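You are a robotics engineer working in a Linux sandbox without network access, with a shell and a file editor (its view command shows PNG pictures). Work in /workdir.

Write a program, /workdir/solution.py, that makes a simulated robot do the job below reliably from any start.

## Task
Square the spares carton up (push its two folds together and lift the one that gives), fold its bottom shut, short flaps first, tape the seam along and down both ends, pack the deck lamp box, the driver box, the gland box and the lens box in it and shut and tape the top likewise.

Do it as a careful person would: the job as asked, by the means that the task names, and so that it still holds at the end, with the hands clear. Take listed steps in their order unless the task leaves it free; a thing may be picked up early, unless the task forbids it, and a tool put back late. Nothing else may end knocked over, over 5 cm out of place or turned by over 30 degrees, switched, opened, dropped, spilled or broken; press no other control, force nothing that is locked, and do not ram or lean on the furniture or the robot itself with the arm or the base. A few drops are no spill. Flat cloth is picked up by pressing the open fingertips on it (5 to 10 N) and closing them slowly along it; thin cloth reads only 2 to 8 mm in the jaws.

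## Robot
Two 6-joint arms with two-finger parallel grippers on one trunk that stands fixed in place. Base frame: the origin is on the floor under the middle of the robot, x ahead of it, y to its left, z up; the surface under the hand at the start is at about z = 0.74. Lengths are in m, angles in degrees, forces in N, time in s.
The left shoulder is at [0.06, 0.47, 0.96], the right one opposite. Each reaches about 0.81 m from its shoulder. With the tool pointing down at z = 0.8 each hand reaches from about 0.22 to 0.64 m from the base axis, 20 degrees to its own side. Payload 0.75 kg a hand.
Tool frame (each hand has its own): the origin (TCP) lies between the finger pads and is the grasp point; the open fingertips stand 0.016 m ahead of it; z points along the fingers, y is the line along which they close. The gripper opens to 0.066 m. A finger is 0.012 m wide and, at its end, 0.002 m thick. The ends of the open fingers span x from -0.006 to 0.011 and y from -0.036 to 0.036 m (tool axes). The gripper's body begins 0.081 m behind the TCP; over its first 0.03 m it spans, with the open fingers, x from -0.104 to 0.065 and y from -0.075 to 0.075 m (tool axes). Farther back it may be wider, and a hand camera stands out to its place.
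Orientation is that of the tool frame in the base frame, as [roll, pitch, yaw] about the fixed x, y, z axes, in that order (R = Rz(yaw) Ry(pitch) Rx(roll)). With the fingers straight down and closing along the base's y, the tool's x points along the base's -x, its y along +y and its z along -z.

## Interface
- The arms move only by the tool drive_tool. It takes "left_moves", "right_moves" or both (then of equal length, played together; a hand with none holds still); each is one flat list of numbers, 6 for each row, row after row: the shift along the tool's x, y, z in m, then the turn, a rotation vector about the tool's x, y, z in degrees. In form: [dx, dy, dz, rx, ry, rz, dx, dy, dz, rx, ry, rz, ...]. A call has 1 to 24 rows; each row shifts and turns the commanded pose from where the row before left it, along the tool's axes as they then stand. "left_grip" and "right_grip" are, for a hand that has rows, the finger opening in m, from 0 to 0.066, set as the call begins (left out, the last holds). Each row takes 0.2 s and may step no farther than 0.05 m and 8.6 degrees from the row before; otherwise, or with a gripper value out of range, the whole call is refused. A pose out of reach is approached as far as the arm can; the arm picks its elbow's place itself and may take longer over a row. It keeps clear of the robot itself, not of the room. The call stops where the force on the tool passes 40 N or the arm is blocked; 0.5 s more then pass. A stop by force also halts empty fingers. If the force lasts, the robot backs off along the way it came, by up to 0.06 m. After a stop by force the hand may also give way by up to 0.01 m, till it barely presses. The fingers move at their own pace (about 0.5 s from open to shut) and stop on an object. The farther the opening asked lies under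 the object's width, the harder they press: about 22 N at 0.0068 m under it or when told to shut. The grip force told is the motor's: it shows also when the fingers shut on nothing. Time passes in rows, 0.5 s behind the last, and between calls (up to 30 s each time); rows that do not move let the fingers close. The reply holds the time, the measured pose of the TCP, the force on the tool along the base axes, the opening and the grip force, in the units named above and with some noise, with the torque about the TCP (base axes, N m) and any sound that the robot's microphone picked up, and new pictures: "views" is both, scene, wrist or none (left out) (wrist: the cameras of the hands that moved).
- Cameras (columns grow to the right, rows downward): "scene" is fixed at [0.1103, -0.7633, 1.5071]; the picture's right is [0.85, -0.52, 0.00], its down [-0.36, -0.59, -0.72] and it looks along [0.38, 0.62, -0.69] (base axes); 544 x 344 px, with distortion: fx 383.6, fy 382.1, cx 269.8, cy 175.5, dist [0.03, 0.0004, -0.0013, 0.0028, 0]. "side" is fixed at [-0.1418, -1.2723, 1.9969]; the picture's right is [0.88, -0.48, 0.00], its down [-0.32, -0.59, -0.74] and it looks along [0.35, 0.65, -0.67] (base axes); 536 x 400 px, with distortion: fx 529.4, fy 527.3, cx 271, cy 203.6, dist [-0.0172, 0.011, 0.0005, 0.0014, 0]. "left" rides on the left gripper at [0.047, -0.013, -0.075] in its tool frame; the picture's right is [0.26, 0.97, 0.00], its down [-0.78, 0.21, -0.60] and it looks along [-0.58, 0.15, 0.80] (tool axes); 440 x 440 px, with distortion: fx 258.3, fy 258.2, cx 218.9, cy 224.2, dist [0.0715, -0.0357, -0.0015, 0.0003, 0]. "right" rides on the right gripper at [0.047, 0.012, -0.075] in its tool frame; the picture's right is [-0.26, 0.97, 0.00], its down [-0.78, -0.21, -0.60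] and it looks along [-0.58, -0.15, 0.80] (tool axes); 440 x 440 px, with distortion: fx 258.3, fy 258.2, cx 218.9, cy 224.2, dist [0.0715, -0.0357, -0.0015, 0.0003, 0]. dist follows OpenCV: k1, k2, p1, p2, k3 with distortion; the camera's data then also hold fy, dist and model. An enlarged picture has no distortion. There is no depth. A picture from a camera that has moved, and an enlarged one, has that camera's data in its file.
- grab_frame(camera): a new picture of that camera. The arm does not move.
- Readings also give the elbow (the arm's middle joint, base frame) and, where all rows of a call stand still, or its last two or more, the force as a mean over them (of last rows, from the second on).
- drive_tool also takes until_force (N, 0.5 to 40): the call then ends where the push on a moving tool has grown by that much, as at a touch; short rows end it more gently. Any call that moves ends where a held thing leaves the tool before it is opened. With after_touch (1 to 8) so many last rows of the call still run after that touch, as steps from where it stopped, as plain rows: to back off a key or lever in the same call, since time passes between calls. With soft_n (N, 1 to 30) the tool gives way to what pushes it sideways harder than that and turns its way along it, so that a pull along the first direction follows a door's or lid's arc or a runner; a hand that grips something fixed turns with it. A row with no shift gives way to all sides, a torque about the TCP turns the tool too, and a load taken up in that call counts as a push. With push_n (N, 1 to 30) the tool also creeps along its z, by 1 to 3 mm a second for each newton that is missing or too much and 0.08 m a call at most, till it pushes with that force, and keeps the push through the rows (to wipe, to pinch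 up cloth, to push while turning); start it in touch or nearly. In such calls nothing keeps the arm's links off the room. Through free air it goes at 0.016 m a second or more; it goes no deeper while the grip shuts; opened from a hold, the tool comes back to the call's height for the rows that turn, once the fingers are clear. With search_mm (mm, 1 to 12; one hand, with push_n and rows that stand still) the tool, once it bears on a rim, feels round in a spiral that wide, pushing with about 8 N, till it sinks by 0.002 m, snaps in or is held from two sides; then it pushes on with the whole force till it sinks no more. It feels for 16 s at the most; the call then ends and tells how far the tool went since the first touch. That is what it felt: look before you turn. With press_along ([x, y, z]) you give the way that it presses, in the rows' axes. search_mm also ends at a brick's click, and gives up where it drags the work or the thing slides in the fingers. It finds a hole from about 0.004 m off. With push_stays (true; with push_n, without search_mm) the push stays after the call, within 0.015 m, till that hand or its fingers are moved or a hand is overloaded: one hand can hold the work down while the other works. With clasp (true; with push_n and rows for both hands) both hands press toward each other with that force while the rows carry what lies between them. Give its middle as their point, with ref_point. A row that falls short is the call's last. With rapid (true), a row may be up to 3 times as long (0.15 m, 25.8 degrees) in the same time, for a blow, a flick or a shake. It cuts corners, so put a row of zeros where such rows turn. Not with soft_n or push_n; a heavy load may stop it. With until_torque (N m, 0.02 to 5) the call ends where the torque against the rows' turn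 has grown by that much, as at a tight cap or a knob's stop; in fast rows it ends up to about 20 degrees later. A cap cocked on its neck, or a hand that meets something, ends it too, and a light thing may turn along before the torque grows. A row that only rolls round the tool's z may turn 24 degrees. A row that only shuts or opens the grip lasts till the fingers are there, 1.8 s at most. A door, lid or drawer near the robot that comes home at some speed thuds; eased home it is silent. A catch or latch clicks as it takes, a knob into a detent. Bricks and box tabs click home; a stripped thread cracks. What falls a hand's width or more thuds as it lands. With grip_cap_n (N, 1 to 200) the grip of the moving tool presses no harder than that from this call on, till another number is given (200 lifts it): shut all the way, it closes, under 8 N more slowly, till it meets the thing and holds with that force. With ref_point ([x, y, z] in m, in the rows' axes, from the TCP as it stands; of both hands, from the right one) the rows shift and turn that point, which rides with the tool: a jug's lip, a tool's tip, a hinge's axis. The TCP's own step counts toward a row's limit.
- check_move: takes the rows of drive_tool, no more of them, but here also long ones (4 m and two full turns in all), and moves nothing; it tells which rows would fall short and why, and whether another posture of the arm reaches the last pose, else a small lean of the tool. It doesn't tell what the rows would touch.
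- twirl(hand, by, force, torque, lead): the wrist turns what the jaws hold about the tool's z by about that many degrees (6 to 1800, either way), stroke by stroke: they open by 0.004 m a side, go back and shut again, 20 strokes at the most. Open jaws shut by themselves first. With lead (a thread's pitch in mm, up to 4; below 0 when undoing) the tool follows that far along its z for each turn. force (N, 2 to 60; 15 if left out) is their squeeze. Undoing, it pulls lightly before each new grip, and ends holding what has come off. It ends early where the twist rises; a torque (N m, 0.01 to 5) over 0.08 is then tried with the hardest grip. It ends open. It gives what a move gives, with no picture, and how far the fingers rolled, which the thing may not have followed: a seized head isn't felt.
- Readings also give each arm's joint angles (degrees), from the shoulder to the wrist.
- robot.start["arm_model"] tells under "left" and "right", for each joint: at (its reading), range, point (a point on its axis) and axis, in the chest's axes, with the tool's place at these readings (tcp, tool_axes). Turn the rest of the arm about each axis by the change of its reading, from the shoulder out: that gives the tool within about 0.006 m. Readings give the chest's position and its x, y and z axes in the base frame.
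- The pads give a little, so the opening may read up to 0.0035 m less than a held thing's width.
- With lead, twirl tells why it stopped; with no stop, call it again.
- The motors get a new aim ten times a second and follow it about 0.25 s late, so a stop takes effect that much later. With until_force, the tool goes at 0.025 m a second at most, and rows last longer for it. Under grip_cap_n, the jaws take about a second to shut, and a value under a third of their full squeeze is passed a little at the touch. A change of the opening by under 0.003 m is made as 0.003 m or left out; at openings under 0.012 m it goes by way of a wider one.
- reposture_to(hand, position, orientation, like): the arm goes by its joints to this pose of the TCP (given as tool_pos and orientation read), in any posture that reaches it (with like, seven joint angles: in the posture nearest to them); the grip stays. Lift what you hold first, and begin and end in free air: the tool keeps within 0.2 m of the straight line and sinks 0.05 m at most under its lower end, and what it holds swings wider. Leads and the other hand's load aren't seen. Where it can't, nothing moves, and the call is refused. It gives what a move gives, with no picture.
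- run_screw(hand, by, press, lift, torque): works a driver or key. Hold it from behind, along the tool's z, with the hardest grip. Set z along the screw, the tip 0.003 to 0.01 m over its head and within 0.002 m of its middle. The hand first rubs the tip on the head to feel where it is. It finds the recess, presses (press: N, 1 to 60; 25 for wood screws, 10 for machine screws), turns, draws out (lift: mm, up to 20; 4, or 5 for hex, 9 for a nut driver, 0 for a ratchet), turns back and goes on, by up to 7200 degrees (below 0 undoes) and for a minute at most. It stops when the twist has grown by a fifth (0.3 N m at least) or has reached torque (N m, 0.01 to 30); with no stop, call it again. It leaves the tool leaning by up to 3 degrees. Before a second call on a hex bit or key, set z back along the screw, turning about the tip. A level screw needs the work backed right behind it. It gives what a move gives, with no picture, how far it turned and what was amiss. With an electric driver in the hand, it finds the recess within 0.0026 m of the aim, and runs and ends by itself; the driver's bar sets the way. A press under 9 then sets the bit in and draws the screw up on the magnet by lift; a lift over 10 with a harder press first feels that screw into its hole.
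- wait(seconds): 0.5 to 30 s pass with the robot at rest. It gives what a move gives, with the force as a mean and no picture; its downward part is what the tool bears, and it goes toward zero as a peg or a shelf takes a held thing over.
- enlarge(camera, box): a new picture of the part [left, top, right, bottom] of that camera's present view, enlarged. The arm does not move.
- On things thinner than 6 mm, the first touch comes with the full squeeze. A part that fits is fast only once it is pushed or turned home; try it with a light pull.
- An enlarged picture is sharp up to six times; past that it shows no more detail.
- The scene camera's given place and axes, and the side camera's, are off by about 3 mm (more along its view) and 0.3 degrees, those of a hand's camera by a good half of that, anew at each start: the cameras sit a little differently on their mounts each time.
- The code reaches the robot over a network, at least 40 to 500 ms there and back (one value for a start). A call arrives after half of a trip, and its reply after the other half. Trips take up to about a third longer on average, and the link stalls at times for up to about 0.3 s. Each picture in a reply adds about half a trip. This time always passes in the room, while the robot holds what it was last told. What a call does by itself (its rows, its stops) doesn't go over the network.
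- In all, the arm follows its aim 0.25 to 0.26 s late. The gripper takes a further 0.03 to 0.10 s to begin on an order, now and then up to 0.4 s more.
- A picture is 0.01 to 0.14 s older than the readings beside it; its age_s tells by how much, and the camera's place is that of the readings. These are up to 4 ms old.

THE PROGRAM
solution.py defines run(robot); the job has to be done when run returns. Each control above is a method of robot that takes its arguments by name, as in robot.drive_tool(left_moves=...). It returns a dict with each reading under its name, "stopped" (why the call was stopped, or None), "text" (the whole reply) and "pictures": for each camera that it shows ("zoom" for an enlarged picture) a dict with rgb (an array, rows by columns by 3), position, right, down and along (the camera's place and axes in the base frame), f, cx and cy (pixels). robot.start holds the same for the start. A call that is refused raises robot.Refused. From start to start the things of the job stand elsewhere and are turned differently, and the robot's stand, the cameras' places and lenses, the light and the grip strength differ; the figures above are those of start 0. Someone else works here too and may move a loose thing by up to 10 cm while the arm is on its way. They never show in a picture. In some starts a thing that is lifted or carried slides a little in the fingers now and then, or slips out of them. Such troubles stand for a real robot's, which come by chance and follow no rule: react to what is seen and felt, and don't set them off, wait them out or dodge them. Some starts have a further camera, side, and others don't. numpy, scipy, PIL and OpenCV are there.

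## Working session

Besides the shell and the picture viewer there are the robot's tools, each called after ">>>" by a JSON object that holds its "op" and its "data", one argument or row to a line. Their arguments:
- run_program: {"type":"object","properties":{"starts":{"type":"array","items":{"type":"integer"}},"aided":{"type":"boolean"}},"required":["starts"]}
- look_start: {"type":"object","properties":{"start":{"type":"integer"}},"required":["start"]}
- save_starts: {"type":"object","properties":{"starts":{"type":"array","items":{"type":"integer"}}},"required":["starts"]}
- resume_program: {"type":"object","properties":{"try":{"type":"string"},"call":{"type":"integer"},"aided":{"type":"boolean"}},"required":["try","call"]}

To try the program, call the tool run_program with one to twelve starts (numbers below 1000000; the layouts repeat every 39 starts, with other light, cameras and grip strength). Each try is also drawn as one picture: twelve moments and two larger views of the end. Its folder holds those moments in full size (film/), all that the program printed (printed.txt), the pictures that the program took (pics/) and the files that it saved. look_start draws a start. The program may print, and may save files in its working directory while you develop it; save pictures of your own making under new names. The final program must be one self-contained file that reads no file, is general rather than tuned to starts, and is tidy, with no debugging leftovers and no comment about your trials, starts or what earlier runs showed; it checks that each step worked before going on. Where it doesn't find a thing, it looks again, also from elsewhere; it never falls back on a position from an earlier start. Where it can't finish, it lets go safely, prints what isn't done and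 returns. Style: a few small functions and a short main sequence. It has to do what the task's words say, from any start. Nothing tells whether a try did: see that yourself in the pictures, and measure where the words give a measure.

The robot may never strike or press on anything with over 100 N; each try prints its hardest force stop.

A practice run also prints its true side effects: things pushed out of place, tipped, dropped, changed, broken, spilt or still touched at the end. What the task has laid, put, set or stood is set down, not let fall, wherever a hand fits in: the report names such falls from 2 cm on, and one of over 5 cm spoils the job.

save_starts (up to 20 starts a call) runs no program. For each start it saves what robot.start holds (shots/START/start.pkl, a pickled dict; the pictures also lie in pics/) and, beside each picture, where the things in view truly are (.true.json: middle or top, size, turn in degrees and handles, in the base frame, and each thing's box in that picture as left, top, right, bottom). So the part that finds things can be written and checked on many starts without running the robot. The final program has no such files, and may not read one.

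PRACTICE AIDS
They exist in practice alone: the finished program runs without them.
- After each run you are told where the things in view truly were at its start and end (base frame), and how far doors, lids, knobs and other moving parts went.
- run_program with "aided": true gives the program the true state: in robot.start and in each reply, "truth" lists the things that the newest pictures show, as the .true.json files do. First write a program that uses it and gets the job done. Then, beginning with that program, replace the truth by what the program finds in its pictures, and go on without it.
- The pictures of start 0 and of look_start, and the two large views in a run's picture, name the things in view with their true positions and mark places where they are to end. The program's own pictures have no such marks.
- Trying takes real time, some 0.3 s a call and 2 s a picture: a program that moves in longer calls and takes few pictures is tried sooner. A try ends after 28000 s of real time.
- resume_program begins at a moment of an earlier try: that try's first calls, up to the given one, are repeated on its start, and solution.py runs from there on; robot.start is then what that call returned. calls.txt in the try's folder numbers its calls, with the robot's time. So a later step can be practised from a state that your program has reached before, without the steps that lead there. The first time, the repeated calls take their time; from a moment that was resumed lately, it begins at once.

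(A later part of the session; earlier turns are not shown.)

```bash
cd /workdir/dev; cat steps.py
```

```text
# ------------------------------------------------------------------- steps

def for_both(path_of):
    return {hand: path_of(hand) for hand in HANDS}


def part(paths, start, end=None):
    return {hand: path[start:end] for hand, path in paths.items()}


def hover(grasp):
    return moved(grasp, 0.03 * Z - 0.08 * grasp[1][:, 2])


def close_in(rig, hand, place, spot, grasps_at, lift):
    """Put the open fingers round a thing, after a look from just above; gives the grasp."""
    grasps = grasps_at(place)
    for _ in range(3):
        if not grasps:
            break
        aimed = grasps[0]
        rig.travel(**{hand: [hover(aimed), up(aimed, 0.05), aimed, up(aimed, lift)]})
        open_fingers(rig, hand)
        place = spot(rig.look(hand), place)
        grasps = [] if place is None else grasps_at(place)
        for grasp in grasps:
            if steps_between(aimed, grasp, 0.02, 15) == 1:
                rig.move(**{hand: [up(grasp, 0.05), grasp]}, step=0.025)
                rig.settle(**{hand: grasp})
                return grasp
    raise Failed("a thing is no longer where it was seen")


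def drag_flat(rig, flat, place):
    """Press on the flat carton and slide it to the place; to turn it too, both hands have to reach it."""
    def path(hand, along, across):
        count = int(max(norm((flat.place - place) / (0.04, 0.04, 7)), 1)) + 2
        return [tips(c.at(along, across, 0.01), aim(c.az - 90 + 62 * MIRROR[hand], 74))
                for c in (flat.toward(place, share) for share in np.linspace(0, 1, count))]

    options = [{hand: path(hand, along, across) for hand, along in points.items()} for points in (
        {"left": 0.05, "right": -0.17}, {"right": -0.06}) for across in (0, 0.04, -0.04, 0.08)]
    paths = next((paths for paths in options if all(within_reach(hand, [up(path[0], 0.1), *path])
                                                    for hand, path in paths.items())), options[4])
    if "left" not in paths:
        rig.go_home("left")
    rig.travel(**{hand: [up(path[0], 0.1), *path] for hand, path in paths.items()})
    rig.move(**{hand: up(path[0], 0.03) for hand, path in paths.items()})
    rig.bear(**paths)
    rig.shift(**dict.fromkeys(paths, 0.1 * Z))


def fold_hook(flat, angle, ahead, down, lean=28):
    """Right fingertip at the flat carton's free fold, once that is lifted by the angle."""
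    across = np.clip(0.318 - flat.at(-0.262, 0, 0)[0], -0.02, 0.035)
    point = flat.at(ahead - 0.112 - 0.15 * cos(angle), across, 0.15 * sin(angle) + 0.002 - down)
    axes = spin(-flat.along * lean) @ aim(flat.az, 88, -45)
    return tips(point + 0.033 * axes[:, 1] * np.sign(axes[:, 1] @ flat.along) + 0.006 * axes[:, 0], axes)


def square_up(rig, flat):
    """The left hand backs one fold; the right pushes the other toward it, lifts it and bends it past square."""
    def backing(el, back=0.0, height=0.0):
        return tips(flat.at(0.111 + back, 0, height), aim(flat.az + 180, el))

    opened = 90 + flat.shear
    low = {"left": backing(72, 0.024), "right": fold_hook(flat, opened, -0.021, 0.002)}
    rig.travel(left=[up(low["left"], 0.1), low["left"]],
               right=[up(low["right"], 0.1), low["right"], fold_hook(flat, 90, 0, 0, 12), fold_hook(flat, 135, 0, 0, 12)])
    rig.move(**for_both(lambda hand: up(low[hand], 0.03)))
    rig.bear(**for_both(lambda hand: [low[hand]]))
    left, right = (rig.at(hand)[0][2] - low[hand][0][2] + 0.001 for hand in HANDS)

    def hooks(*rows):
        return [up(fold_hook(flat, max(angle, opened), *row), right) for angle, *row in rows]

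    rig.move(left=up(low["left"], left), right=up(low["right"], right))
    rig.move(left=backing(72, 0, left), step=0.01, right=hooks(
        (0, 0, 0.002), *[(angle, ahead, 0.002) for angle, ahead in (
            (0, 0.018), (7, 0.018), (15, 0.015), (20, 0.013), (30, 0.01), (40, 0.008), (50, 0.007))]))
    rig.move(left=[backing(el, 0, left + 0.001 * i) for i, el in enumerate((62, 54, 48, 45), 1)], step=0.01,
             right=hooks((60, 0.006, 0.002, 24), (70, 0.005, 0.005, 18), (80, 0.004, 0.01, 12), (88, 0.002, 0.016, 12)))
    rig.move(left=[moved(rig.goal("left"), out * flat.along + rise * Z) for out, rise in ((0.03, 0.01), (0.13, 0.15))])
    rig.move(right=hooks(*[(angle, 0.002, 0.016, 12) for angle in (100, 110, 120, 130, 135)]), step=0.01, rest=15)
    rig.move(right=hooks(*[(angle, 0, 0.008, 12) for angle in (125, 115, 105, 95)],
                         (85, 0, -0.01, 12), (80, 0, -0.06, 12)), step=0.01)


# For each stance, across and upward: where the hands clasp, and how far the carton reaches from its middle.
CLASP_POINT = ((0, 0.09), (0, 0.128), (-0.02, 0.09), (0, 0.085))
EXTENT = (((-0.127, 0.127), (-0.077, 0.077)), ((-0.077, 0.077), (-0.127, 0.053)),
          ((-0.127, 0.053), (-0.077, 0.077)), ((-0.077, 0.077), (-0.053, 0.053)))


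def tumble(rig, carton, place, turn=90):
    """Clasp the end walls, lift the carton, roll it forward by the turn and set it down at the place."""
    offset = vec(*CLASP_POINT[carton.stance]) - (0, MIDDLE_HEIGHT[carton.stance])
    corners = list(itertools.product(*EXTENT[carton.stance]))
    lift, slope, twist = (0.025, 12, 55) if turn else (0, 58, 10)

    def pose(hand, share, gap, lift=0.0, steeper=0):
        c, angle = carton.toward(place, share), turn * share
        roll = np.array([[cos(angle), sin(angle)], [-sin(angle), cos(angle)]])
        across, height = roll @ offset - (0, min(roll[1] @ corner for corner in corners))
        axes = (aim(c.az + 180, slope) if hand == "left"
                else spin(c.along * (angle - twist)) @ aim(c.az if turn else min(c.az, place[2] + 6), slope + steeper))
        return tips(c.at(END[hand] * gap / 2, across, height + lift), axes)

    paths = for_both(lambda hand: [
        pose(hand, 0, 0.4, 0.12, 13), pose(hand, 0, 0.29), pose(hand, 0, 0.24), pose(hand, 0, 0.211),
        *[pose(hand, share, 0.211, lift) for share in np.linspace(0, 1, 7)],
        pose(hand, 1, 0.211), pose(hand, 1, 0.29), pose(hand, 1, 0.4, 0.12, 13)])
    rig.travel(**paths)
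    rig.move(**part(paths, 1, 3), grips={"left": 0, "right": OPEN})
    rig.move(**part(paths, 3, 4), step=0.007)
    rig.move(**part(paths, 4, 11), step=0.02, turn=5)
    rig.move(**part(paths, 11, 13), step=0.01)
    rig.move(**part(paths, 13))


def slide(rig, carton, place):
    """Pinch both upright short flaps and slide the carton to the place."""
    def pinch(hand, share):
        c = carton.toward(place, share)
        return tips(c.at(END[hand] * 0.121, 0, c.rim + 0.044), spin(-c.across * END[hand] * 12) @ aim(c.az - 90, 90))

    paths = for_both(lambda hand: [up(pinch(hand, 0), 0.07), *[pinch(hand, share) for share in np.linspace(0, 1, 5)],
                                   up(pinch(hand, 1), 0.07)])
    rig.travel(**paths)
    rig.move(**part(paths, 1, 2), grips=for_both(lambda hand: OPEN), step=0.02)
    rig.grip(left=0, right=0)
    rig.move(**part(paths, 2, 6), step=0.015, turn=4)
    rig.grip(left=OPEN, right=OPEN)
    rig.move(**part(paths, 6))


def on_flap(hinge, inward, angle, radius, off):
    """A point off the outside of a flap that is folded inward by the angle."""
    return hinge + radius * (Z * cos(angle) + inward * sin(angle)) + off * (Z * sin(angle) - inward * cos(angle))


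def fold_short_flaps(rig, carton):
    """Bend both short flaps well past flat, so that they stay down when they spring back."""
    def pose(hand, angle, el, radius=0.042, off=0.005):
        inward = -END[hand] * carton.along
        return tips(on_flap(carton.at(END[hand] * 0.112, 0, carton.rim - 0.004), inward, angle, radius, off),
                    aim(azimuth(inward), el, 55))

    paths = for_both(lambda hand: [up(pose(hand, 0, 50, 0.055, 0.035), 0.06), *[pose(hand, *row) for row in (
        (0, 50, 0.055, 0.03), (0, 50, 0.055), (25, 50, 0.052), (50, 55, 0.048), (75, 62, 0.045), (100, 68), (120, 74),
        (135, 82), (148, 88), (110, 74), (85, 72), (80, 72, 0.042, 0.125))]])
    rig.travel(**paths)
    rig.move(**part(paths, 1, 2), grips=for_both(lambda hand: 0))
    rig.move(**part(paths, 2, 8), step=0.01, turn=4)
    rig.push_along(**part(paths, 8, 10))
    rig.call("wait", seconds=10)
    rig.move(**part(paths, 10, 12), step=0.012, turn=4)
    rig.move(**part(paths, 12))


def fold_long_flap(rig, carton, hand):
    """Fold the long flap on the hand's side flat; it springs back half way. Tells whether it was felt there.
    The other hand backs the carton: low on its flap while that still stands, else under the rim."""
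    def pose(hand, radius, angle, off=0.007):
        hinge = carton.at(0, END[hand] * 0.076, carton.rim)
        return tips(on_flap(hinge, -END[hand] * carton.across, angle, radius, off),
                    aim(carton.az + 150 + angle / 9, 33 + angle / 8, 90) if hand == "left" else aim(carton.az - 35, 55, 90))

    other, angles = HANDS[hand == "left"], dict(zip(HANDS, carton.flaps[2:]))
    first, (radius, backing) = max(angles[hand] - 12, 0), (0.055, 0.032) if angles[other] < 15 else (0.046, -0.011)
    push, back = partial(pose, hand, radius), partial(pose, other, backing, 0)
    paths = {hand: [up(push(first, 0.03), 0.06 * cos(first)), push(first, 0.022),
                    *map(push, np.linspace(first, 96, 9)), push(70), push(45), up(push(30, 0.027), 0.06)],
             other: [up(back(0.03), 0.08), back(0.022), *[back()] * 11, up(back(0.03), 0.08)]}
    rig.travel(**paths)
    rig.move(**part(paths, 1, 2), grips=for_both(lambda hand: 0))
    rig.push_along(**part(paths, 2, 11))
    rig.call("wait", seconds=8)
    borne = rig.strain(hand).max() > 0.7
    rig.move(**part(paths, 11, 13), step=0.012)
    rig.move(**part(paths, 13))
    return borne


# ---------------------------------------------------------------- tape gun

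GUN_MIDDLE, GUN_MASS, GUN_SQUEEZE, GUN_SAG = vec(0.02, 0, 0), 0.43, 24, 0.012
WALL, LEG = 0.126, 0.046


class Roller:
    """The roller of the held tape gun. Its rows give its place along the seam, its height over the top,
    and how the handle leans ahead and aside."""

    def __init__(self, rig, carton, grasp):
        self.rig, self.carton, self.grasp, self.row = rig, carton, grasp, vec(-0.17, 0.035, -40, 0)

    def pose(self, row):
        c, (along, height, lean, aside) = self.carton, row
        axes = spin(c.along * aside) @ spin(-c.across * lean) @ np.column_stack([-Z, -c.along, -c.across])
        point = c.at(along, GUN_SAG * max(sin(lean), 0), c.rim + 0.002 + height)
        return point + axes @ (self.grasp[0] - ROLLER), axes @ self.grasp[1]

    def path(self, *rows):
        return [self.pose(row) for a, b in zip((self.row, *rows), rows)
                for row in np.linspace(a, b, int(abs(b[2] - a[2]) / 8) + 2)[1:]]

    def go(self, *rows, step=0.008):
        """Follow the rows; tells whether tape was heard to come off the roll."""
        self.rig.heard = ""
        self.rig.move(right=self.path(*rows), step=step, turn=4.5)
        self.row = vec(*rows[-1])
        return "rip" in self.rig.heard

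    def nudge(self, along=0.0, height=0.0):
        return self.go(self.row + (along, height, 0, 0))

    def point(self):
        (point, axes), (at, turn) = self.rig.at("right"), self.grasp
        return point + axes @ turn.T @ (ROLLER - at)

    def place(self):
        """Where the roller is by the readings: along the seam, and over the top."""
        way = self.point() - self.carton.at(0, 0, self.carton.rim + 0.002)
        return way @ self.carton.along, way[2]

    def centre(self):
        """Tilt the gun till the left camera shows the roller in line with the seam."""
        for _ in range(4):
            self.go(self.row)
            off, (at, turn) = off_seam(self.rig.look("left"), self.carton, self.point()), self.grasp
            if abs(off) < 0.005:
                return
            self.grasp = at, spin(-Y * np.degrees(off / (ROLLER - at)[0])) @ turn
        raise Failed("the roller couldn't be lined up with the seam")


def on_gun(place):
    return vec(*place[:2], GUN_HEIGHT) + spin(Z * place[2]) @ GUN_GRASP[0], spin(Z * place[2]) @ GUN_GRASP[1]


def lifted(grasp):
    """High over the grasp, and no farther out than the arm reaches there."""
    out = (grasp[0] - SHOULDER["right"]) * (1, 1, 0)
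    return moved(grasp, 0.3 * Z - unit(out) * max(norm(out) - 0.43, 0))


def take_gun(rig, place, homes):
    """Pick the gun up by its handle; it is to go back to where it was first taken from."""
    grasp = close_in(rig, "right", place, spot_gun, lambda place: [on_gun(place)], 0.15)
    homes.append(grasp)
    rig.grip(right=0, squeeze=GUN_SQUEEZE)
    if not 0.019 < rig.width("right") < 0.027:
        raise Failed("the fingers missed the tape gun's handle")
    arm = rig.arms["right"]
    arm.load, arm.taken_from = (GUN_MASS, GUN_GRASP[1].T @ (GUN_MIDDLE - GUN_GRASP[0])), homes[0]
    rig.move(right=up(grasp, 0.15), step=0.015)
    rig.move(right=lifted(grasp), step=0.025)


def laying_way(nose, az, length, roll, on_edge):
    """Poses that put a hanging gun down, nose first: on a side if it stood on edge, else turned over."""
    rows = (((25, 25), (38, 38), (52, 52), (65, 65)) if on_edge
            else ((18, 50), (30, 50), (42, 50), (52, 50), (66, 35), (78, 15), (90, 0)))
    way = [(nose + length * (Z * cos(angle) - heading(az) * sin(angle)) + 0.027 * sin(angle) * Z,
            spin(heading(az - 90) * lean) @ aim(az + 180, 90, roll)) for angle, lean in rows]
    return [up(way[0], 0.06), *way]


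def fetching_way(middle, axes, home):
    """Poses that grasp a fallen gun by its handle's end, lift it till it hangs, and lay it down at home."""
    ahead, on_edge = azimuth(axes[:, 0]), abs(axes[2, 2]) < 0.7
    nose = vec(*home[0][:2], TABLE) + 0.195 * home[1] @ GUN_GRASP[1][0]
    for aside, el, back, turn, roll, twist in itertools.product(
            (0, 20, -20), (90, 108, 70, 55), (0.03, 0.005), (0, 30), (0, 180), (90, -90) if on_edge else [0]):
        point = middle - back * axes[:, 0] - 0.015 * Z
        grasp = tips(vec(*point[:2], max(point[2], TABLE + 0.006)), spin(heading(ahead) * aside) @ aim(ahead, el, roll))
        way = [up(grasp, 0.12), grasp, up(grasp, 0.1), (vec(*lifted(grasp)[0][:2], TABLE + 0.33), aim(ahead, 90, roll)),
               *laying_way(nose, azimuth(nose - home[0]) + turn, 0.242 + back, roll + twist, on_edge)]
        if within_reach("right", way):
            return way
    raise Failed("the fallen tape gun is out of reach")


def fetch_gun(rig, home):
    way = fetching_way(*find_handle(rig), home)
    rig.travel(right=way)
    rig.move(right=way[1], step=0.02)
    rig.settle(right=way[1])
    rig.grip(right=0, squeeze=GUN_SQUEEZE)
    for poses, share in ((way[2:3], 0.5), (way[3:6], 1), (way[6:], 0.5)):
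        if not 0.018 < rig.width("right") < 0.042:
            raise Failed("the tape gun's handle isn't in the fingers")
        rig.arms["right"].load = (share * GUN_MASS, vec(0, 0, 0))
        with suppress(Failed):
            rig.move(right=poses, step=0.015, turn=5)
    rig.release("right")
    rig.move(right=moved(way[-1], 0.05 * Z - 0.06 * way[-1][1][:, 2]), step=0.02)


def carrying(azimuth, pitch=10):
    """Joint angles that hold the right hand high, its jaws pointing upward by the pitch."""
    return vec(azimuth, -25, 125, 0, -10 - pitch, 0)


def right_the_gun(rig, carton):
    """Point the jaws upward till the drooping gun has sunk square to them, and bring it to the carton."""
    roller, pitch = Roller(rig, carton, GUN_GRASP), 58
    for _ in range(3):
        rig.swing("right", carrying(0, pitch))
        rig.call("wait", seconds=1.5)
        rig.reposture("right", *roller.path(roller.row, (-WALL, -LEG, -65, 6), (0, 0, 0, 0), (WALL, 0, 78, 15)))
        roller.grasp = see_held_gun(rig, carton)
        droop = np.degrees(np.arcsin(roller.grasp[1][0, 2]))
        if droop < 4:
            return roller
        pitch = min(pitch + droop + 5, 88)
    raise Failed("the tape gun sits askew in the hand")


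def return_gun(rig):
    """Lay the gun back, a little short of its place: it droops, and slides ahead as it settles."""
    pose, q = rig.arms["right"].taken_from, rig.arms["right"].q
    pose = moved(pose, -0.008 * pose[1] @ GUN_GRASP[1][0])
    if q[4] < 0:
        way = [*np.linspace(q, carrying(q[0] * 0.75), 12), *np.linspace(carrying(q[0] * 0.75), carrying(0), 8)]
        rig.move(right=[forward("right", each) for each in way], step=0.03)
    rig.reposture("right", lifted(pose), up(pose, 0.16), pose)
    rig.move(right=up(pose, 0.16), step=0.03)
    with suppress(Failed):
        rig.move(right=up(pose, 0.002), step=0.01)
        rig.arms["right"].load = NO_LOAD
        rig.move(right=pose)
    rig.release("right")
    rig.move(right=up(pose, 0.15))


def hold_flaps(rig, carton):
    """Press both long flaps flat with the open left fingers, either side of the gap between them."""
    across = FLAP / 2 * (sin(carton.flaps[3]) - sin(carton.flaps[2]))
    path = [tips(carton.at(0.01, share * across, carton.rim + height), aim(carton.az + 180, 45))
            for share, height in ((1, 0.1), (1, 0.065), (1, 0.035), (0, -0.03))]
    rig.travel(left=path)
    rig.move(left=path[1], grips={"left": OPEN})
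    rig.settle(left=path[1])
    rig.move(left=path[2:], step=0.008)
    if not 0.026 < rig.at("left")[0][2] - path[-1][0][2] < 0.046:
        raise Failed("the flaps don't lie flat")


def hold_aside(rig, carton):
    """Move the left hand's hold off the seam, out of the roller's way."""
    paths = [[tips(carton.at(along, across, carton.rim + height), aim(carton.az + turn, 38))
              for along, across, height in ((0.07, 0.07, 0.04), (0.04, 0.058, 0.02), (0.04, 0.058, -0.03))]
             for turn in range(118, 136, 3)]
    path = next((path for path in paths if within_reach("left", path)), paths[-1])
    rig.move(left=[up(rig.goal("left"), 0.07), *path[:2]], grips={"left": 0})
    rig.move(left=path[2], step=0.01)


def tape_first_end(roller):
    """Push the roller against the near end till the tape takes, roll it up the wall and onto the top."""
    lean = -62 if roller.carton.stance == UPRIGHT else -70
    roller.go((-WALL - 0.02, -LEG, lean, 6), step=0.02)
    stuck = any(roller.nudge(push) for push in (0.019, *[0.003] * 9))
    along, onto = roller.row[0] + 0.003, np.clip(roller.place()[0] + WALL, 0, 0.012) - 0.102
    if not (roller.go((along, -LEG, lean, 6), (along + 0.001, -0.025, -70, 6), (along + 0.002, 0, -70, 6),
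                      (-0.112, 0.022, -65, 0), (-0.11, 0.022, 0, 0), (onto, 0.02, 0, 0)) or stuck):
        raise Failed("the tape didn't take")


def tape_along(roller, to):
    """Bear down on the roller and run it along the seam; should it sink, it has dropped off the edge."""
    for _ in range(8):
        along, height = roller.row[0], roller.place()[1]
        missing = 0.013 - (height - roller.row[1])
        if height < -0.016:
            roller.go((along, 0.02, 0, 0), (along + 0.012, 0.02, 0, 0))
        elif missing > 0.002:
            roller.nudge(height=-min(missing, 0.013))
        else:
            roller.go((to, roller.row[1], 0, 0))
            return
    raise Failed("the roller didn't meet the top")


def tape_second_end(rig, roller):
    """Push the roller against the far end: the gun turns in the jaws, so that it runs down the wall. Then cut."""
    shut = rig.width("right")
    roller.go((0.1, 0.011, 10, 0), (0.108, 0.011, 65, 0), (0.13, 0.005, 78, 8), (0.136, -0.013, 78, 15), (0.106, -0.013, 78, 15))
    while roller.row[0] > 0.07 and rig.width("right") < shut + 0.0034:
        roller.nudge(-0.006)
    roller.grasp, roller.row = (roller.grasp[0], spin(Z * 15) @ roller.grasp[1]), vec(WALL + 0.01, -LEG, 60, 15)
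    roller.go((0.16, -0.035, 55, 5), (0.2, -0.035, 35, -5), (0.25, -0.03, 15, -5), (0.19, 0.03, 5, 0), step=0.012)


def lay_tape(rig, carton):
    roller = right_the_gun(rig, carton)
    hold_flaps(rig, carton)
    roller.centre()
    tape_first_end(roller)
    roller.centre()
    tape_along(roller, -0.05)
    hold_aside(rig, carton)
    tape_along(roller, 0.03)
    tape_along(roller, 0.098)
    tape_second_end(rig, roller)
    return_gun(rig)
    rig.shift(left=0.1 * Z + 0.06 * carton.along)


# ------------------------------------------------------------------- boxes

PACKING_EL, FLOOR, EASY_SPOT = 65, 0.008, vec(0.42, 0.15)
# In the carton: each box's place along and across, and how far along it first pushes the one before it.
PACKING = {"deck lamp box": (0.027, -0.038, 0), "driver box": (-0.031, 0.024, 0),
           "gland box": (0.029, 0.031, -0.064), "lens box": (-0.028, 0.022, 0)}


def box_grasps(name, place, els=(90, 80, 70, 60, 50), ahead=0.0, height=0.012):
    """The grasps across the box that the left arm reaches, the best first."""
    options = []
    for el, turn in itertools.product(els, range(0, 360, 90 if name == "deck lamp box" else 180)):
        az = place[2] + turn
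        grasp = tips(vec(*place[:2], TABLE + height) + ahead * heading(az), aim(az, el))
        if within_reach("left", [hover(grasp), up(grasp, 0.05), grasp]):
            options.append((abs(wrap(az - azimuth(grasp[0] - SHOULDER["left"]))) / 20 - el, grasp))
    return [grasp for _, grasp in sorted(options, key=lambda o: o[0])]


def packing_grasps(name, place):
    return box_grasps(name, place, [PACKING_EL], 0.036 - abs(PACKING[name][1]), BOXES[name][2] - 0.011)


def surely_reached(grasps_at, name, place):
    """Whether the box can be grasped, even if a closer look shows it a little elsewhere."""
    out = azimuth(place - SHOULDER["left"])
    return all(grasps_at(name, place + 0.018 * heading(out + turn)) for turn in (0, 90, 180, 270))


def take_box(rig, name, place, grasps_at, lift):
    grasp = close_in(rig, "left", place, partial(spot_box, name), partial(grasps_at, name), lift)
    rig.grip(left=0)
    if not -0.005 < rig.width("left") - BOXES[name][1] < 0.004:
        raise Failed(f"the fingers missed the {name}")
    rig.arms["left"].taken_from = grasp
    rig.move(left=up(grasp, lift))
    return grasp


def set_box_down(rig, pose):
    rig.travel(left=[up(pose, 0.08), pose])
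    rig.move(left=[up(pose, 0.015), up(pose, 0.001)], step=0.015)
    rig.release("left")
    rig.move(left=up(pose, 0.1))


def drag_box(rig, name, place):
    """Press on a box that the left hand can't get round, and slide it toward a spot where it can."""
    way = vec(*(EASY_SPOT - place[:2]), 0)
    start = vec(*place[:2], TABLE + BOXES[name][2]) - 0.005 * unit(way)
    points = [start + share * way * min(1, 0.14 / norm(way)) for share in (0, 0.5, 1)]
    for el, hand, inward in itertools.product((70, 60, 50, 44, 38), HANDS, (False, True)):
        path = [tips(point, aim(190 if inward else azimuth(point - SHOULDER[hand]), el)) for point in points]
        path = [up(path[0], 0.08), up(path[0], 0.012), *[up(pose, -0.009) for pose in path], up(path[-1], 0.09)]
        if within_reach(hand, path):
            rig.travel(**{hand: path})
            rig.move(**{hand: path[1:5]}, step=0.012, grips={hand: 0.018})
            rig.move(**{hand: path[5]})
            return rig.go_home("right")
    raise Failed(f"the {name} is out of reach")


def park(rig, name, boxes, places):
    """Stand the box out of the carton's way, by the left arm; gives its new place."""
    if not surely_reached(box_grasps, name, boxes[name]):
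        return drag_box(rig, name, boxes[name])
    grasp = take_box(rig, name, boxes[name], box_grasps, 0.08)
    x = max(places.parking, key=lambda x: min([0.08] + [norm((x, PARKING_Y) - place[:2])
                                                        for other, place in boxes.items() if other != name]))
    el = np.degrees(np.arcsin(min(-grasp[1][2, 2], 1)))
    set_box_down(rig, tips(vec(x, PARKING_Y, TABLE + 0.012), aim(-90, el)))
    return vec(x, PARKING_Y, 90)


def pack(rig, name, place, carton):
    """Set the box down in the carton, clear of where the short flaps will be bent in."""
    along, across, push = PACKING[name]
    side, height = np.sign(across), max(FLOOR + BOXES[name][2] - 0.011, 0.028)

    def pose(lift, shift=0.0):
        return tips(carton.at(along + shift, side * 0.036, height + lift), aim(carton.az - 90 * side, PACKING_EL))

    way = [pose(0.19), pose(0.03), pose(0.011), pose(0.011, push), pose(0.011), pose(0.002)]
    take_box(rig, name, place, packing_grasps, 0.2)
    rig.travel(left=way)
    rig.move(left=way[1], step=0.025)
    rig.move(left=way[2:], step=0.01)
    if rig.at("left")[0][2] > way[-1][0][2] + 0.009:
        raise Failed(f"the {name} doesn't go down in the carton")
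    rig.release("left", BOXES[name][1] + 0.008)
    rig.move(left=pose(0.18), step=0.025)
    return True
```

```bash
cd /workdir/dev; cat core.py
```

```text
import copy
import itertools
from contextlib import suppress
from functools import partial

import cv2
import numpy as np
from scipy import ndimage
from scipy.optimize import least_squares
from scipy.spatial.transform import Rotation

HANDS = ("left", "right")
TABLE = 0.74
OPEN = 0.066
TIP = 0.016


class Failed(Exception):
    """A step could not be done."""


# ---------------------------------------------------------------- geometry

def vec(*values):
    return np.array(values, float)


X, Y, Z = np.eye(3)


def sin(angle):
    return np.sin(np.radians(angle))


def cos(angle):
    return np.cos(np.radians(angle))


def wrap(angle, period=360):
    return (angle + period / 2) % period - period / 2


def norm(v):
    return float(np.linalg.norm(v))


def unit(v):
    return v / norm(v)


def heading(angle):
    return vec(cos(angle), sin(angle), 0)


def azimuth(v):
    return float(np.degrees(np.arctan2(v[1], v[0])))


def spin(rotvec):
    """Rotation matrix of a rotation vector in degrees."""
    return cv2.Rodrigues(np.radians(np.asarray(rotvec, float)))[0]


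def turn_of(matrix):
    return np.degrees(Rotation.from_matrix(matrix).as_rotvec())


def aim(az, el, roll=0):
    """Tool axes for fingers that point along azimuth az, el below the horizon."""
    return spin(Z * az) @ spin(Y * (90 + el)) @ spin(Z * roll)


def tips(point, axes):
    """Tool pose that has the middle of the fingertips at the point."""
    return point - TIP * axes[:, 2], axes


def moved(pose, shift):
    return pose[0] + shift, pose[1]


def up(pose, height):
    return moved(pose, Z * height)


def steps_between(a, b, step, turn):
    return int(max(norm(b[0] - a[0]) / step, norm(turn_of(a[1].T @ b[1])) / turn)) + 1


def blend(a, b, count):
    turn = turn_of(a[1].T @ b[1])
    return [(a[0] + (b[0] - a[0]) * i / count, a[1] @ spin(turn * i / count))
            for i in range(1, count + 1)]


# -------------------------------------------------------------- kinematics

SHOULDER = {"left": vec(0.06, 0.47, 0.96), "right": vec(0.06, -0.47, 0.96)}
MIRROR = {"left": -1, "right": 1}
UPPER_ARM, FOREARM, HAND = vec(0.05955, 0, 0.3), 0.3, 0.1997
JOINT_LOW = vec(-175, -104, 2, -175, -105, -175)
JOINT_HIGH = vec(175, 70, 178, 175, 126, 175)
REACH, BODY_EDGE = 0.598, vec(0.18, 0.83)
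HAND_CORNERS = np.array(list(itertools.product((-0.025, 0.045), (-0.062, 0.062), (-0.075, -0.05, -0.025))))
SAG = vec(0, 0.205, 0.12, 0.9, 0.4, 0.9)
PLAY = vec(0.17, 0.24, 0.14, 0.18, 0.27, 0.18)
PLAY_PER_LOAD = vec(0, 0.125, 0.07, 0, 0, 0)


def chain(hand, q):
    """Elbow, wrist and tool positions and the axes of forearm, wrist and tool."""
    side = MIRROR[hand]
    upper = spin(Z * side * q[0]) @ spin(Y * q[1])
    fore = upper @ spin(Y * q[2])
    rolled = fore @ spin(Z * side * q[3])
    tool = rolled @ spin(Y * q[4]) @ spin(Z * side * q[5])
    elbow = SHOULDER[hand] + upper @ UPPER_ARM
    wrist = elbow + fore[:, 2] * FOREARM
    return elbow, wrist, wrist + tool[:, 2] * HAND, fore, rolled, tool


def forward(hand, q):
    parts = chain(hand, q)
    return parts[2], parts[5]


def stretch(hand, pose):
    return norm(pose[0] - pose[1][:, 2] * HAND - SHOULDER[hand])


def postures(hand, pose):
    """The two sets of joint angles that reach a pose, or none."""
    side, upper, span = MIRROR[hand], norm(UPPER_ARM), stretch(hand, pose)
    if not 0.15 < span < REACH:
        return []
    d = pose[0] - pose[1][:, 2] * HAND - SHOULDER[hand]
    crank = np.arctan2(UPPER_ARM[0], UPPER_ARM[2])
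    lift = np.arccos((upper ** 2 + span ** 2 - FOREARM ** 2) / (2 * upper * span))
    bend = np.arccos((span ** 2 - upper ** 2 - FOREARM ** 2) / (2 * upper * FOREARM))
    q1, q2, q3 = np.degrees([np.arctan2(d[1], d[0]),
                             np.arctan2(np.hypot(d[0], d[1]), d[2]) - lift - crank, bend + crank])
    m = (spin(Z * q1) @ spin(Y * (q2 + q3))).T @ pose[1]
    q4, q5, q6 = np.degrees([np.arctan2(m[1, 2], m[0, 2]), np.arccos(np.clip(m[2, 2], -1, 1)),
                             np.arctan2(m[2, 1], -m[2, 0])])
    return [vec(side * q1, q2, q3, side * q4, q5, side * q6),
            vec(side * q1, q2, q3, side * wrap(q4 + 180), -q5, side * wrap(q6 + 180))]


def nearest_posture(hand, pose, last):
    options = [last + wrap(q - last) for q in postures(hand, pose)]
    return min(options, key=lambda q: np.abs(q - last).sum()) if options else None


def leeway(hand, poses, q):
    """Degrees that the joints keep from their ends, and from a flip, along the poses."""
    least = min((q - JOINT_LOW).min(), (JOINT_HIGH - q).min())
    for a, b in zip(poses, poses[1:]):
        for pose in blend(a, b, steps_between(a, b, 0.02, 4)):
            last, q = q, nearest_posture(hand, pose, q)
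            if q is None:
                return -360
            least = min(least, (q - JOINT_LOW).min(), (JOINT_HIGH - q).min(), 30 - np.abs(q - last).max())
    return least


def best_posture(hand, poses):
    """Leeway and joint angles at the first pose from which the others follow best."""
    options = [(leeway(hand, poses, q), q) for q in postures(hand, poses[0])]
    return max(options, default=(-360, None), key=lambda o: min(o[0], 15) - 0.01 * np.abs(o[1][[3, 5]]).sum())


def within_reach(hand, poses):
    """Whether the arm can follow the poses, with its hand clear of the robot's own front edge."""
    corners = np.concatenate([point + HAND_CORNERS @ axes.T for point, axes in poses])
    return (max(stretch(hand, pose) for pose in poses) < REACH - 0.008 and best_posture(hand, poses)[0] > 4
            and np.hypot(*np.maximum(corners[:, ::2] - BODY_EDGE, 0).T).min() > 0.02)


def gravity(hand, q, load):
    """Torque of the arm's weight and its load (kg, place in the tool) about each joint."""
    elbow, wrist, point, fore, rolled, tool = chain(hand, q)
    side, root = MIRROR[hand], SHOULDER[hand]
    masses = [((root + elbow) / 2, 0.8, 2), ((elbow + wrist) / 2, 0.6, 3),
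              (wrist + 0.075 * tool[:, 2], 0.9, 6), (point + tool @ load[1], load[0], 6)]
    axes = [(root, Z), (root, fore[:, 1]), (elbow, fore[:, 1]), (wrist, side * fore[:, 2]),
            (wrist, rolled[:, 1]), (wrist, side * tool[:, 2])]
    return vec(*[sum(9.81 * mass * (axis[1] * (at - on)[0] - axis[0] * (at - on)[1])
                     for at, mass, joints in masses if j < joints) for j, (on, axis) in enumerate(axes)])


# ------------------------------------------------------------------ motion

NO_LOAD = (0.0, vec(0, 0, 0))
HOME = {"left": (vec(0.33, 0.28, 1.0), aim(-40, 80)), "right": (vec(0.33, -0.36, 1.0), aim(20, 80))}


class Arm:
    """Where an arm is meant to be, and the command that gets it there despite sag and friction."""

    def __init__(self, hand, reading):
        self.hand, self.errors, self.casts = hand, np.zeros(12), []
        self.load, self.taken_from = NO_LOAD, None
        self.reset(reading)

    def reset(self, reading):
        """Start anew from the readings; the command is only a guess until the next move by the joints."""
        self.q, self.way, self.sure = joints_in(reading, self.hand) + self.errors[:6], np.zeros(6), False
        self.sent = self.command(self.truly(reading), self.q)

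    def truly(self, reading):
        return corrected(self.hand, joints_in(reading, self.hand), self.errors, pose_in(reading, self.hand))

    def command(self, pose, q=None):
        q = nearest_posture(self.hand, pose, self.q) if q is None else q
        if q is None:
            raise Failed(f"a place is out of the {self.hand} arm's reach")
        self.way = np.clip(self.way + (q - self.q) / 0.06, -1, 1)
        self.goal, self.q = pose, q
        torque = gravity(self.hand, q, self.load)
        lead = self.way * (PLAY + PLAY_PER_LOAD * np.abs(torque)) - SAG * torque
        return moved(forward(self.hand, q + lead - self.errors[:6]), -self.errors[6:9])

    def row_to(self, pose):
        point, axes = self.sent
        self.sent = pose
        return [float(v) for v in (*(axes.T @ (pose[0] - point)), *turn_of(axes.T @ pose[1]))]


def pose_in(reading, hand):
    return (vec(*reading[hand + "_tool_pos"]),
            Rotation.from_euler("xyz", reading[hand + "_orientation"], degrees=True).as_matrix())


def joints_in(reading, hand):
    return np.delete(reading[hand + "_joint angles"], 2)


def corrected(hand, q, errors, pose):
    """Where something on the hand truly is, given the errors of the joints' zeros and of the arm's place."""
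    read, true = forward(hand, q), forward(hand, q + errors[:6])
    turn = true[1] @ read[1].T
    return true[0] + errors[6:9] + turn @ (pose[0] - read[0]), turn @ pose[1]


class Rig:
    """Both arms, moved through poses in the base frame."""

    def __init__(self, robot):
        self.robot, self.reading, self.heard = robot, robot.start, ""
        self.arms = {hand: Arm(hand, robot.start) for hand in HANDS}

    def call(self, name, **arguments):
        self.reading = getattr(self.robot, name)(**arguments)
        self.heard += "".join(line for line in self.reading["text"].splitlines() if "heard" in line)
        return self.reading

    def goal(self, hand):
        return self.arms[hand].goal

    def at(self, hand):
        return self.arms[hand].truly(self.reading)

    def force(self, hand):
        return vec(*self.reading[hand + "_ft_force"])

    def width(self, hand):
        return self.reading[hand + "_width"]

    def holds(self, hand):
        return self.arms[hand].taken_from is not None and self.width(hand) > 0.015

    def release(self, hand, width=OPEN):
        self.arms[hand].load, self.arms[hand].taken_from = NO_LOAD, None
        with suppress(Failed):
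            self.grip(**{hand: width})

    def check(self, *hands):
        """Fail if the last call didn't run to its end; the hands then start anew from where they are."""
        if self.reading["stopped"] or "out of reach" in self.reading["text"]:
            for hand in HANDS if self.reading["stopped"] else hands:
                self.arms[hand].reset(self.reading)
            raise Failed(f"a move was cut short ({self.reading['stopped'] or 'out of reach'})")

    def rows_to(self, commands):
        count = max(steps_between(self.arms[hand].sent, pose, 0.049, 8.5) for hand, pose in commands.items())
        legs = {hand: blend(self.arms[hand].sent, pose, count) for hand, pose in commands.items()}
        return [{hand: self.arms[hand].row_to(leg[i]) for hand, leg in legs.items()} for i in range(count)]

    def play(self, rows, **extra):
        for i in range(0, len(rows), 24):
            self.call("drive_tool", **{hand + "_moves": [v for row in rows[i:i + 24] for v in row[hand]]
                                       for hand in rows[0]}, **extra)
            self.check(*rows[0])

    def move(self, step=0.04, turn=7.5, rest=0, grips=None, squeeze=None, **paths):
        """Take the named hands through their poses together."""
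        paths, rows = {hand: path if isinstance(path, list) else [path] for hand, path in paths.items()}, []
        for hand, path in paths.items():
            if leeway(hand, [self.goal(hand)] + path, self.arms[hand].q) == -360:
                raise Failed(f"a place is out of the {hand} arm's reach")
        for i in range(max(map(len, paths.values()))):
            ends = {hand: path[min(i, len(path) - 1)] for hand, path in paths.items()}
            count = max(steps_between(self.goal(hand), end, step, turn) for hand, end in ends.items())
            for poses in zip(*[blend(self.goal(hand), end, count) for hand, end in ends.items()]):
                rows += self.rows_to({hand: self.arms[hand].command(pose) for hand, pose in zip(ends, poses)})
        self.play(rows + [{hand: [0.0] * 6 for hand in paths}] * rest, **({"grip_cap_n": squeeze} if squeeze else {}),
                  **{hand + "_grip": width for hand, width in (grips or {}).items()})

    def shift(self, step=0.04, **shifts):
        self.move(step=step, **{hand: moved(self.goal(hand), by) for hand, by in shifts.items()})

    def grip(self, squeeze=200, **widths):
        self.move(rest=2 if squeeze == 200 else 6, grips=widths, squeeze=squeeze, **{hand: self.goal(hand) for hand in widths})

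    def settle(self, tolerance=0.002, **poses):
        """Take out what the readings still show between the hands and these poses."""
        for _ in range(2):
            errors = {hand: pose[0] - self.at(hand)[0] for hand, pose in poses.items()}
            errors = {hand: np.clip(e, (-0.015, -0.015, -0.003), 0.015) for hand, e in errors.items() if norm(e) > tolerance}
            if errors:
                self.shift(**errors)

    def strain(self, hand):
        """How hard the hand bears down, by its force or by how far it is held up; 1 is a firm touch."""
        return vec(self.force(hand)[2] / 8, (self.at(hand)[0][2] - self.goal(hand)[0][2]) / 0.005)

    def bear(self, **paths):
        """Take the hands through their poses, as much higher or lower as makes them bear on what is there."""
        self.move(step=0.012, **{hand: up(path[0], 0.009) for hand, path in paths.items()})
        lifts, free = dict.fromkeys(paths, 0.0065), {hand: self.strain(hand) for hand in paths}
        for poses in zip(*paths.values()):
            while True:
                self.move(step=0.02, turn=4, **{hand: up(pose, lifts[hand]) for hand, pose in zip(paths, poses)})
                strains = {hand: (self.strain(hand) - free[hand]).max() for hand in paths}
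                light = [hand for hand in paths if strains[hand] < 1 and lifts[hand] > -0.016]
                lifts = {hand: lift + (-0.0025 if hand in light else 0.0025 * (strains[hand] > 2.2)) for hand, lift in lifts.items()}
                if not light:
                    break

    def push_along(self, **paths):
        """Take the hands through their poses against a resistance, leading them by as much as they lag."""
        leads = {hand: np.zeros(3) for hand in paths}
        for poses in zip(*paths.values()):
            for _ in range(3):
                self.move(step=0.012, turn=4, **{hand: moved(pose, leads[hand]) for hand, pose in zip(paths, poses)})
                lags = {hand: pose[0] - self.at(hand)[0] for hand, pose in zip(paths, poses)}
                for hand, lag in lags.items():
                    lead = leads[hand] + lag / max(1, norm(lag) / 0.008)
                    if norm(lead) < (0.035 if norm(self.force(hand)) < 19 else norm(leads[hand])):
                        leads[hand] = lead
                if max(map(norm, lags.values())) < 0.005:
                    break

    def swing(self, hand, q):
        """Go by the joints to these angles; in halves where the way is too curved."""
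        ahead = copy.copy(self.arms[hand])
        ahead.sent = ahead.command(forward(hand, q), q)
        angles = Rotation.from_matrix(ahead.sent[1]).as_euler("xyz", degrees=True)
        try:
            self.call("reposture_to", hand=hand, position=ahead.sent[0].tolist(),
                      orientation=angles.tolist(), like=np.insert(q, 2, 0).tolist())
        except self.robot.Refused:
            if np.abs(q - self.arms[hand].q).max() < 20:
                raise Failed(f"the {hand} arm can't get to a place") from None
            self.swing(hand, (q + self.arms[hand].q) / 2)
            return self.swing(hand, q)
        ahead.sure, self.arms[hand] = True, ahead
        self.check(hand)

    def reposture(self, hand, *poses):
        """Go by the joints to the first pose, in the posture that suits the others."""
        q = best_posture(hand, poses)[1]
        if q is None:
            raise Failed(f"a place is out of the {hand} arm's reach")
        self.swing(hand, q)

    def travel(self, **paths):
        """Take the hands through free air to their first poses, ready to follow the others."""
        straight = {hand: path[0] for hand, path in paths.items() if self.arms[hand].sure
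                    and leeway(hand, [self.goal(hand), *path], self.arms[hand].q) > min(8, best_posture(hand, path)[0] - 1)}
        for hand in paths:
            if hand not in straight:
                self.reposture(hand, *paths[hand])
        if straight:
            self.move(**straight)

    def go_home(self, *hands):
        for hand in hands:
            self.travel(**{hand: [HOME[hand]]})

    def look(self, hand):
        """A new picture by the open hand, with its camera where it truly is."""
        picture, arm = self.robot.grab_frame(camera=hand)["pictures"][hand], self.arms[hand]
        view = View(picture, hand, joints_in(self.reading, hand), arm.casts)
        view.correct(arm.errors)
        return view
```

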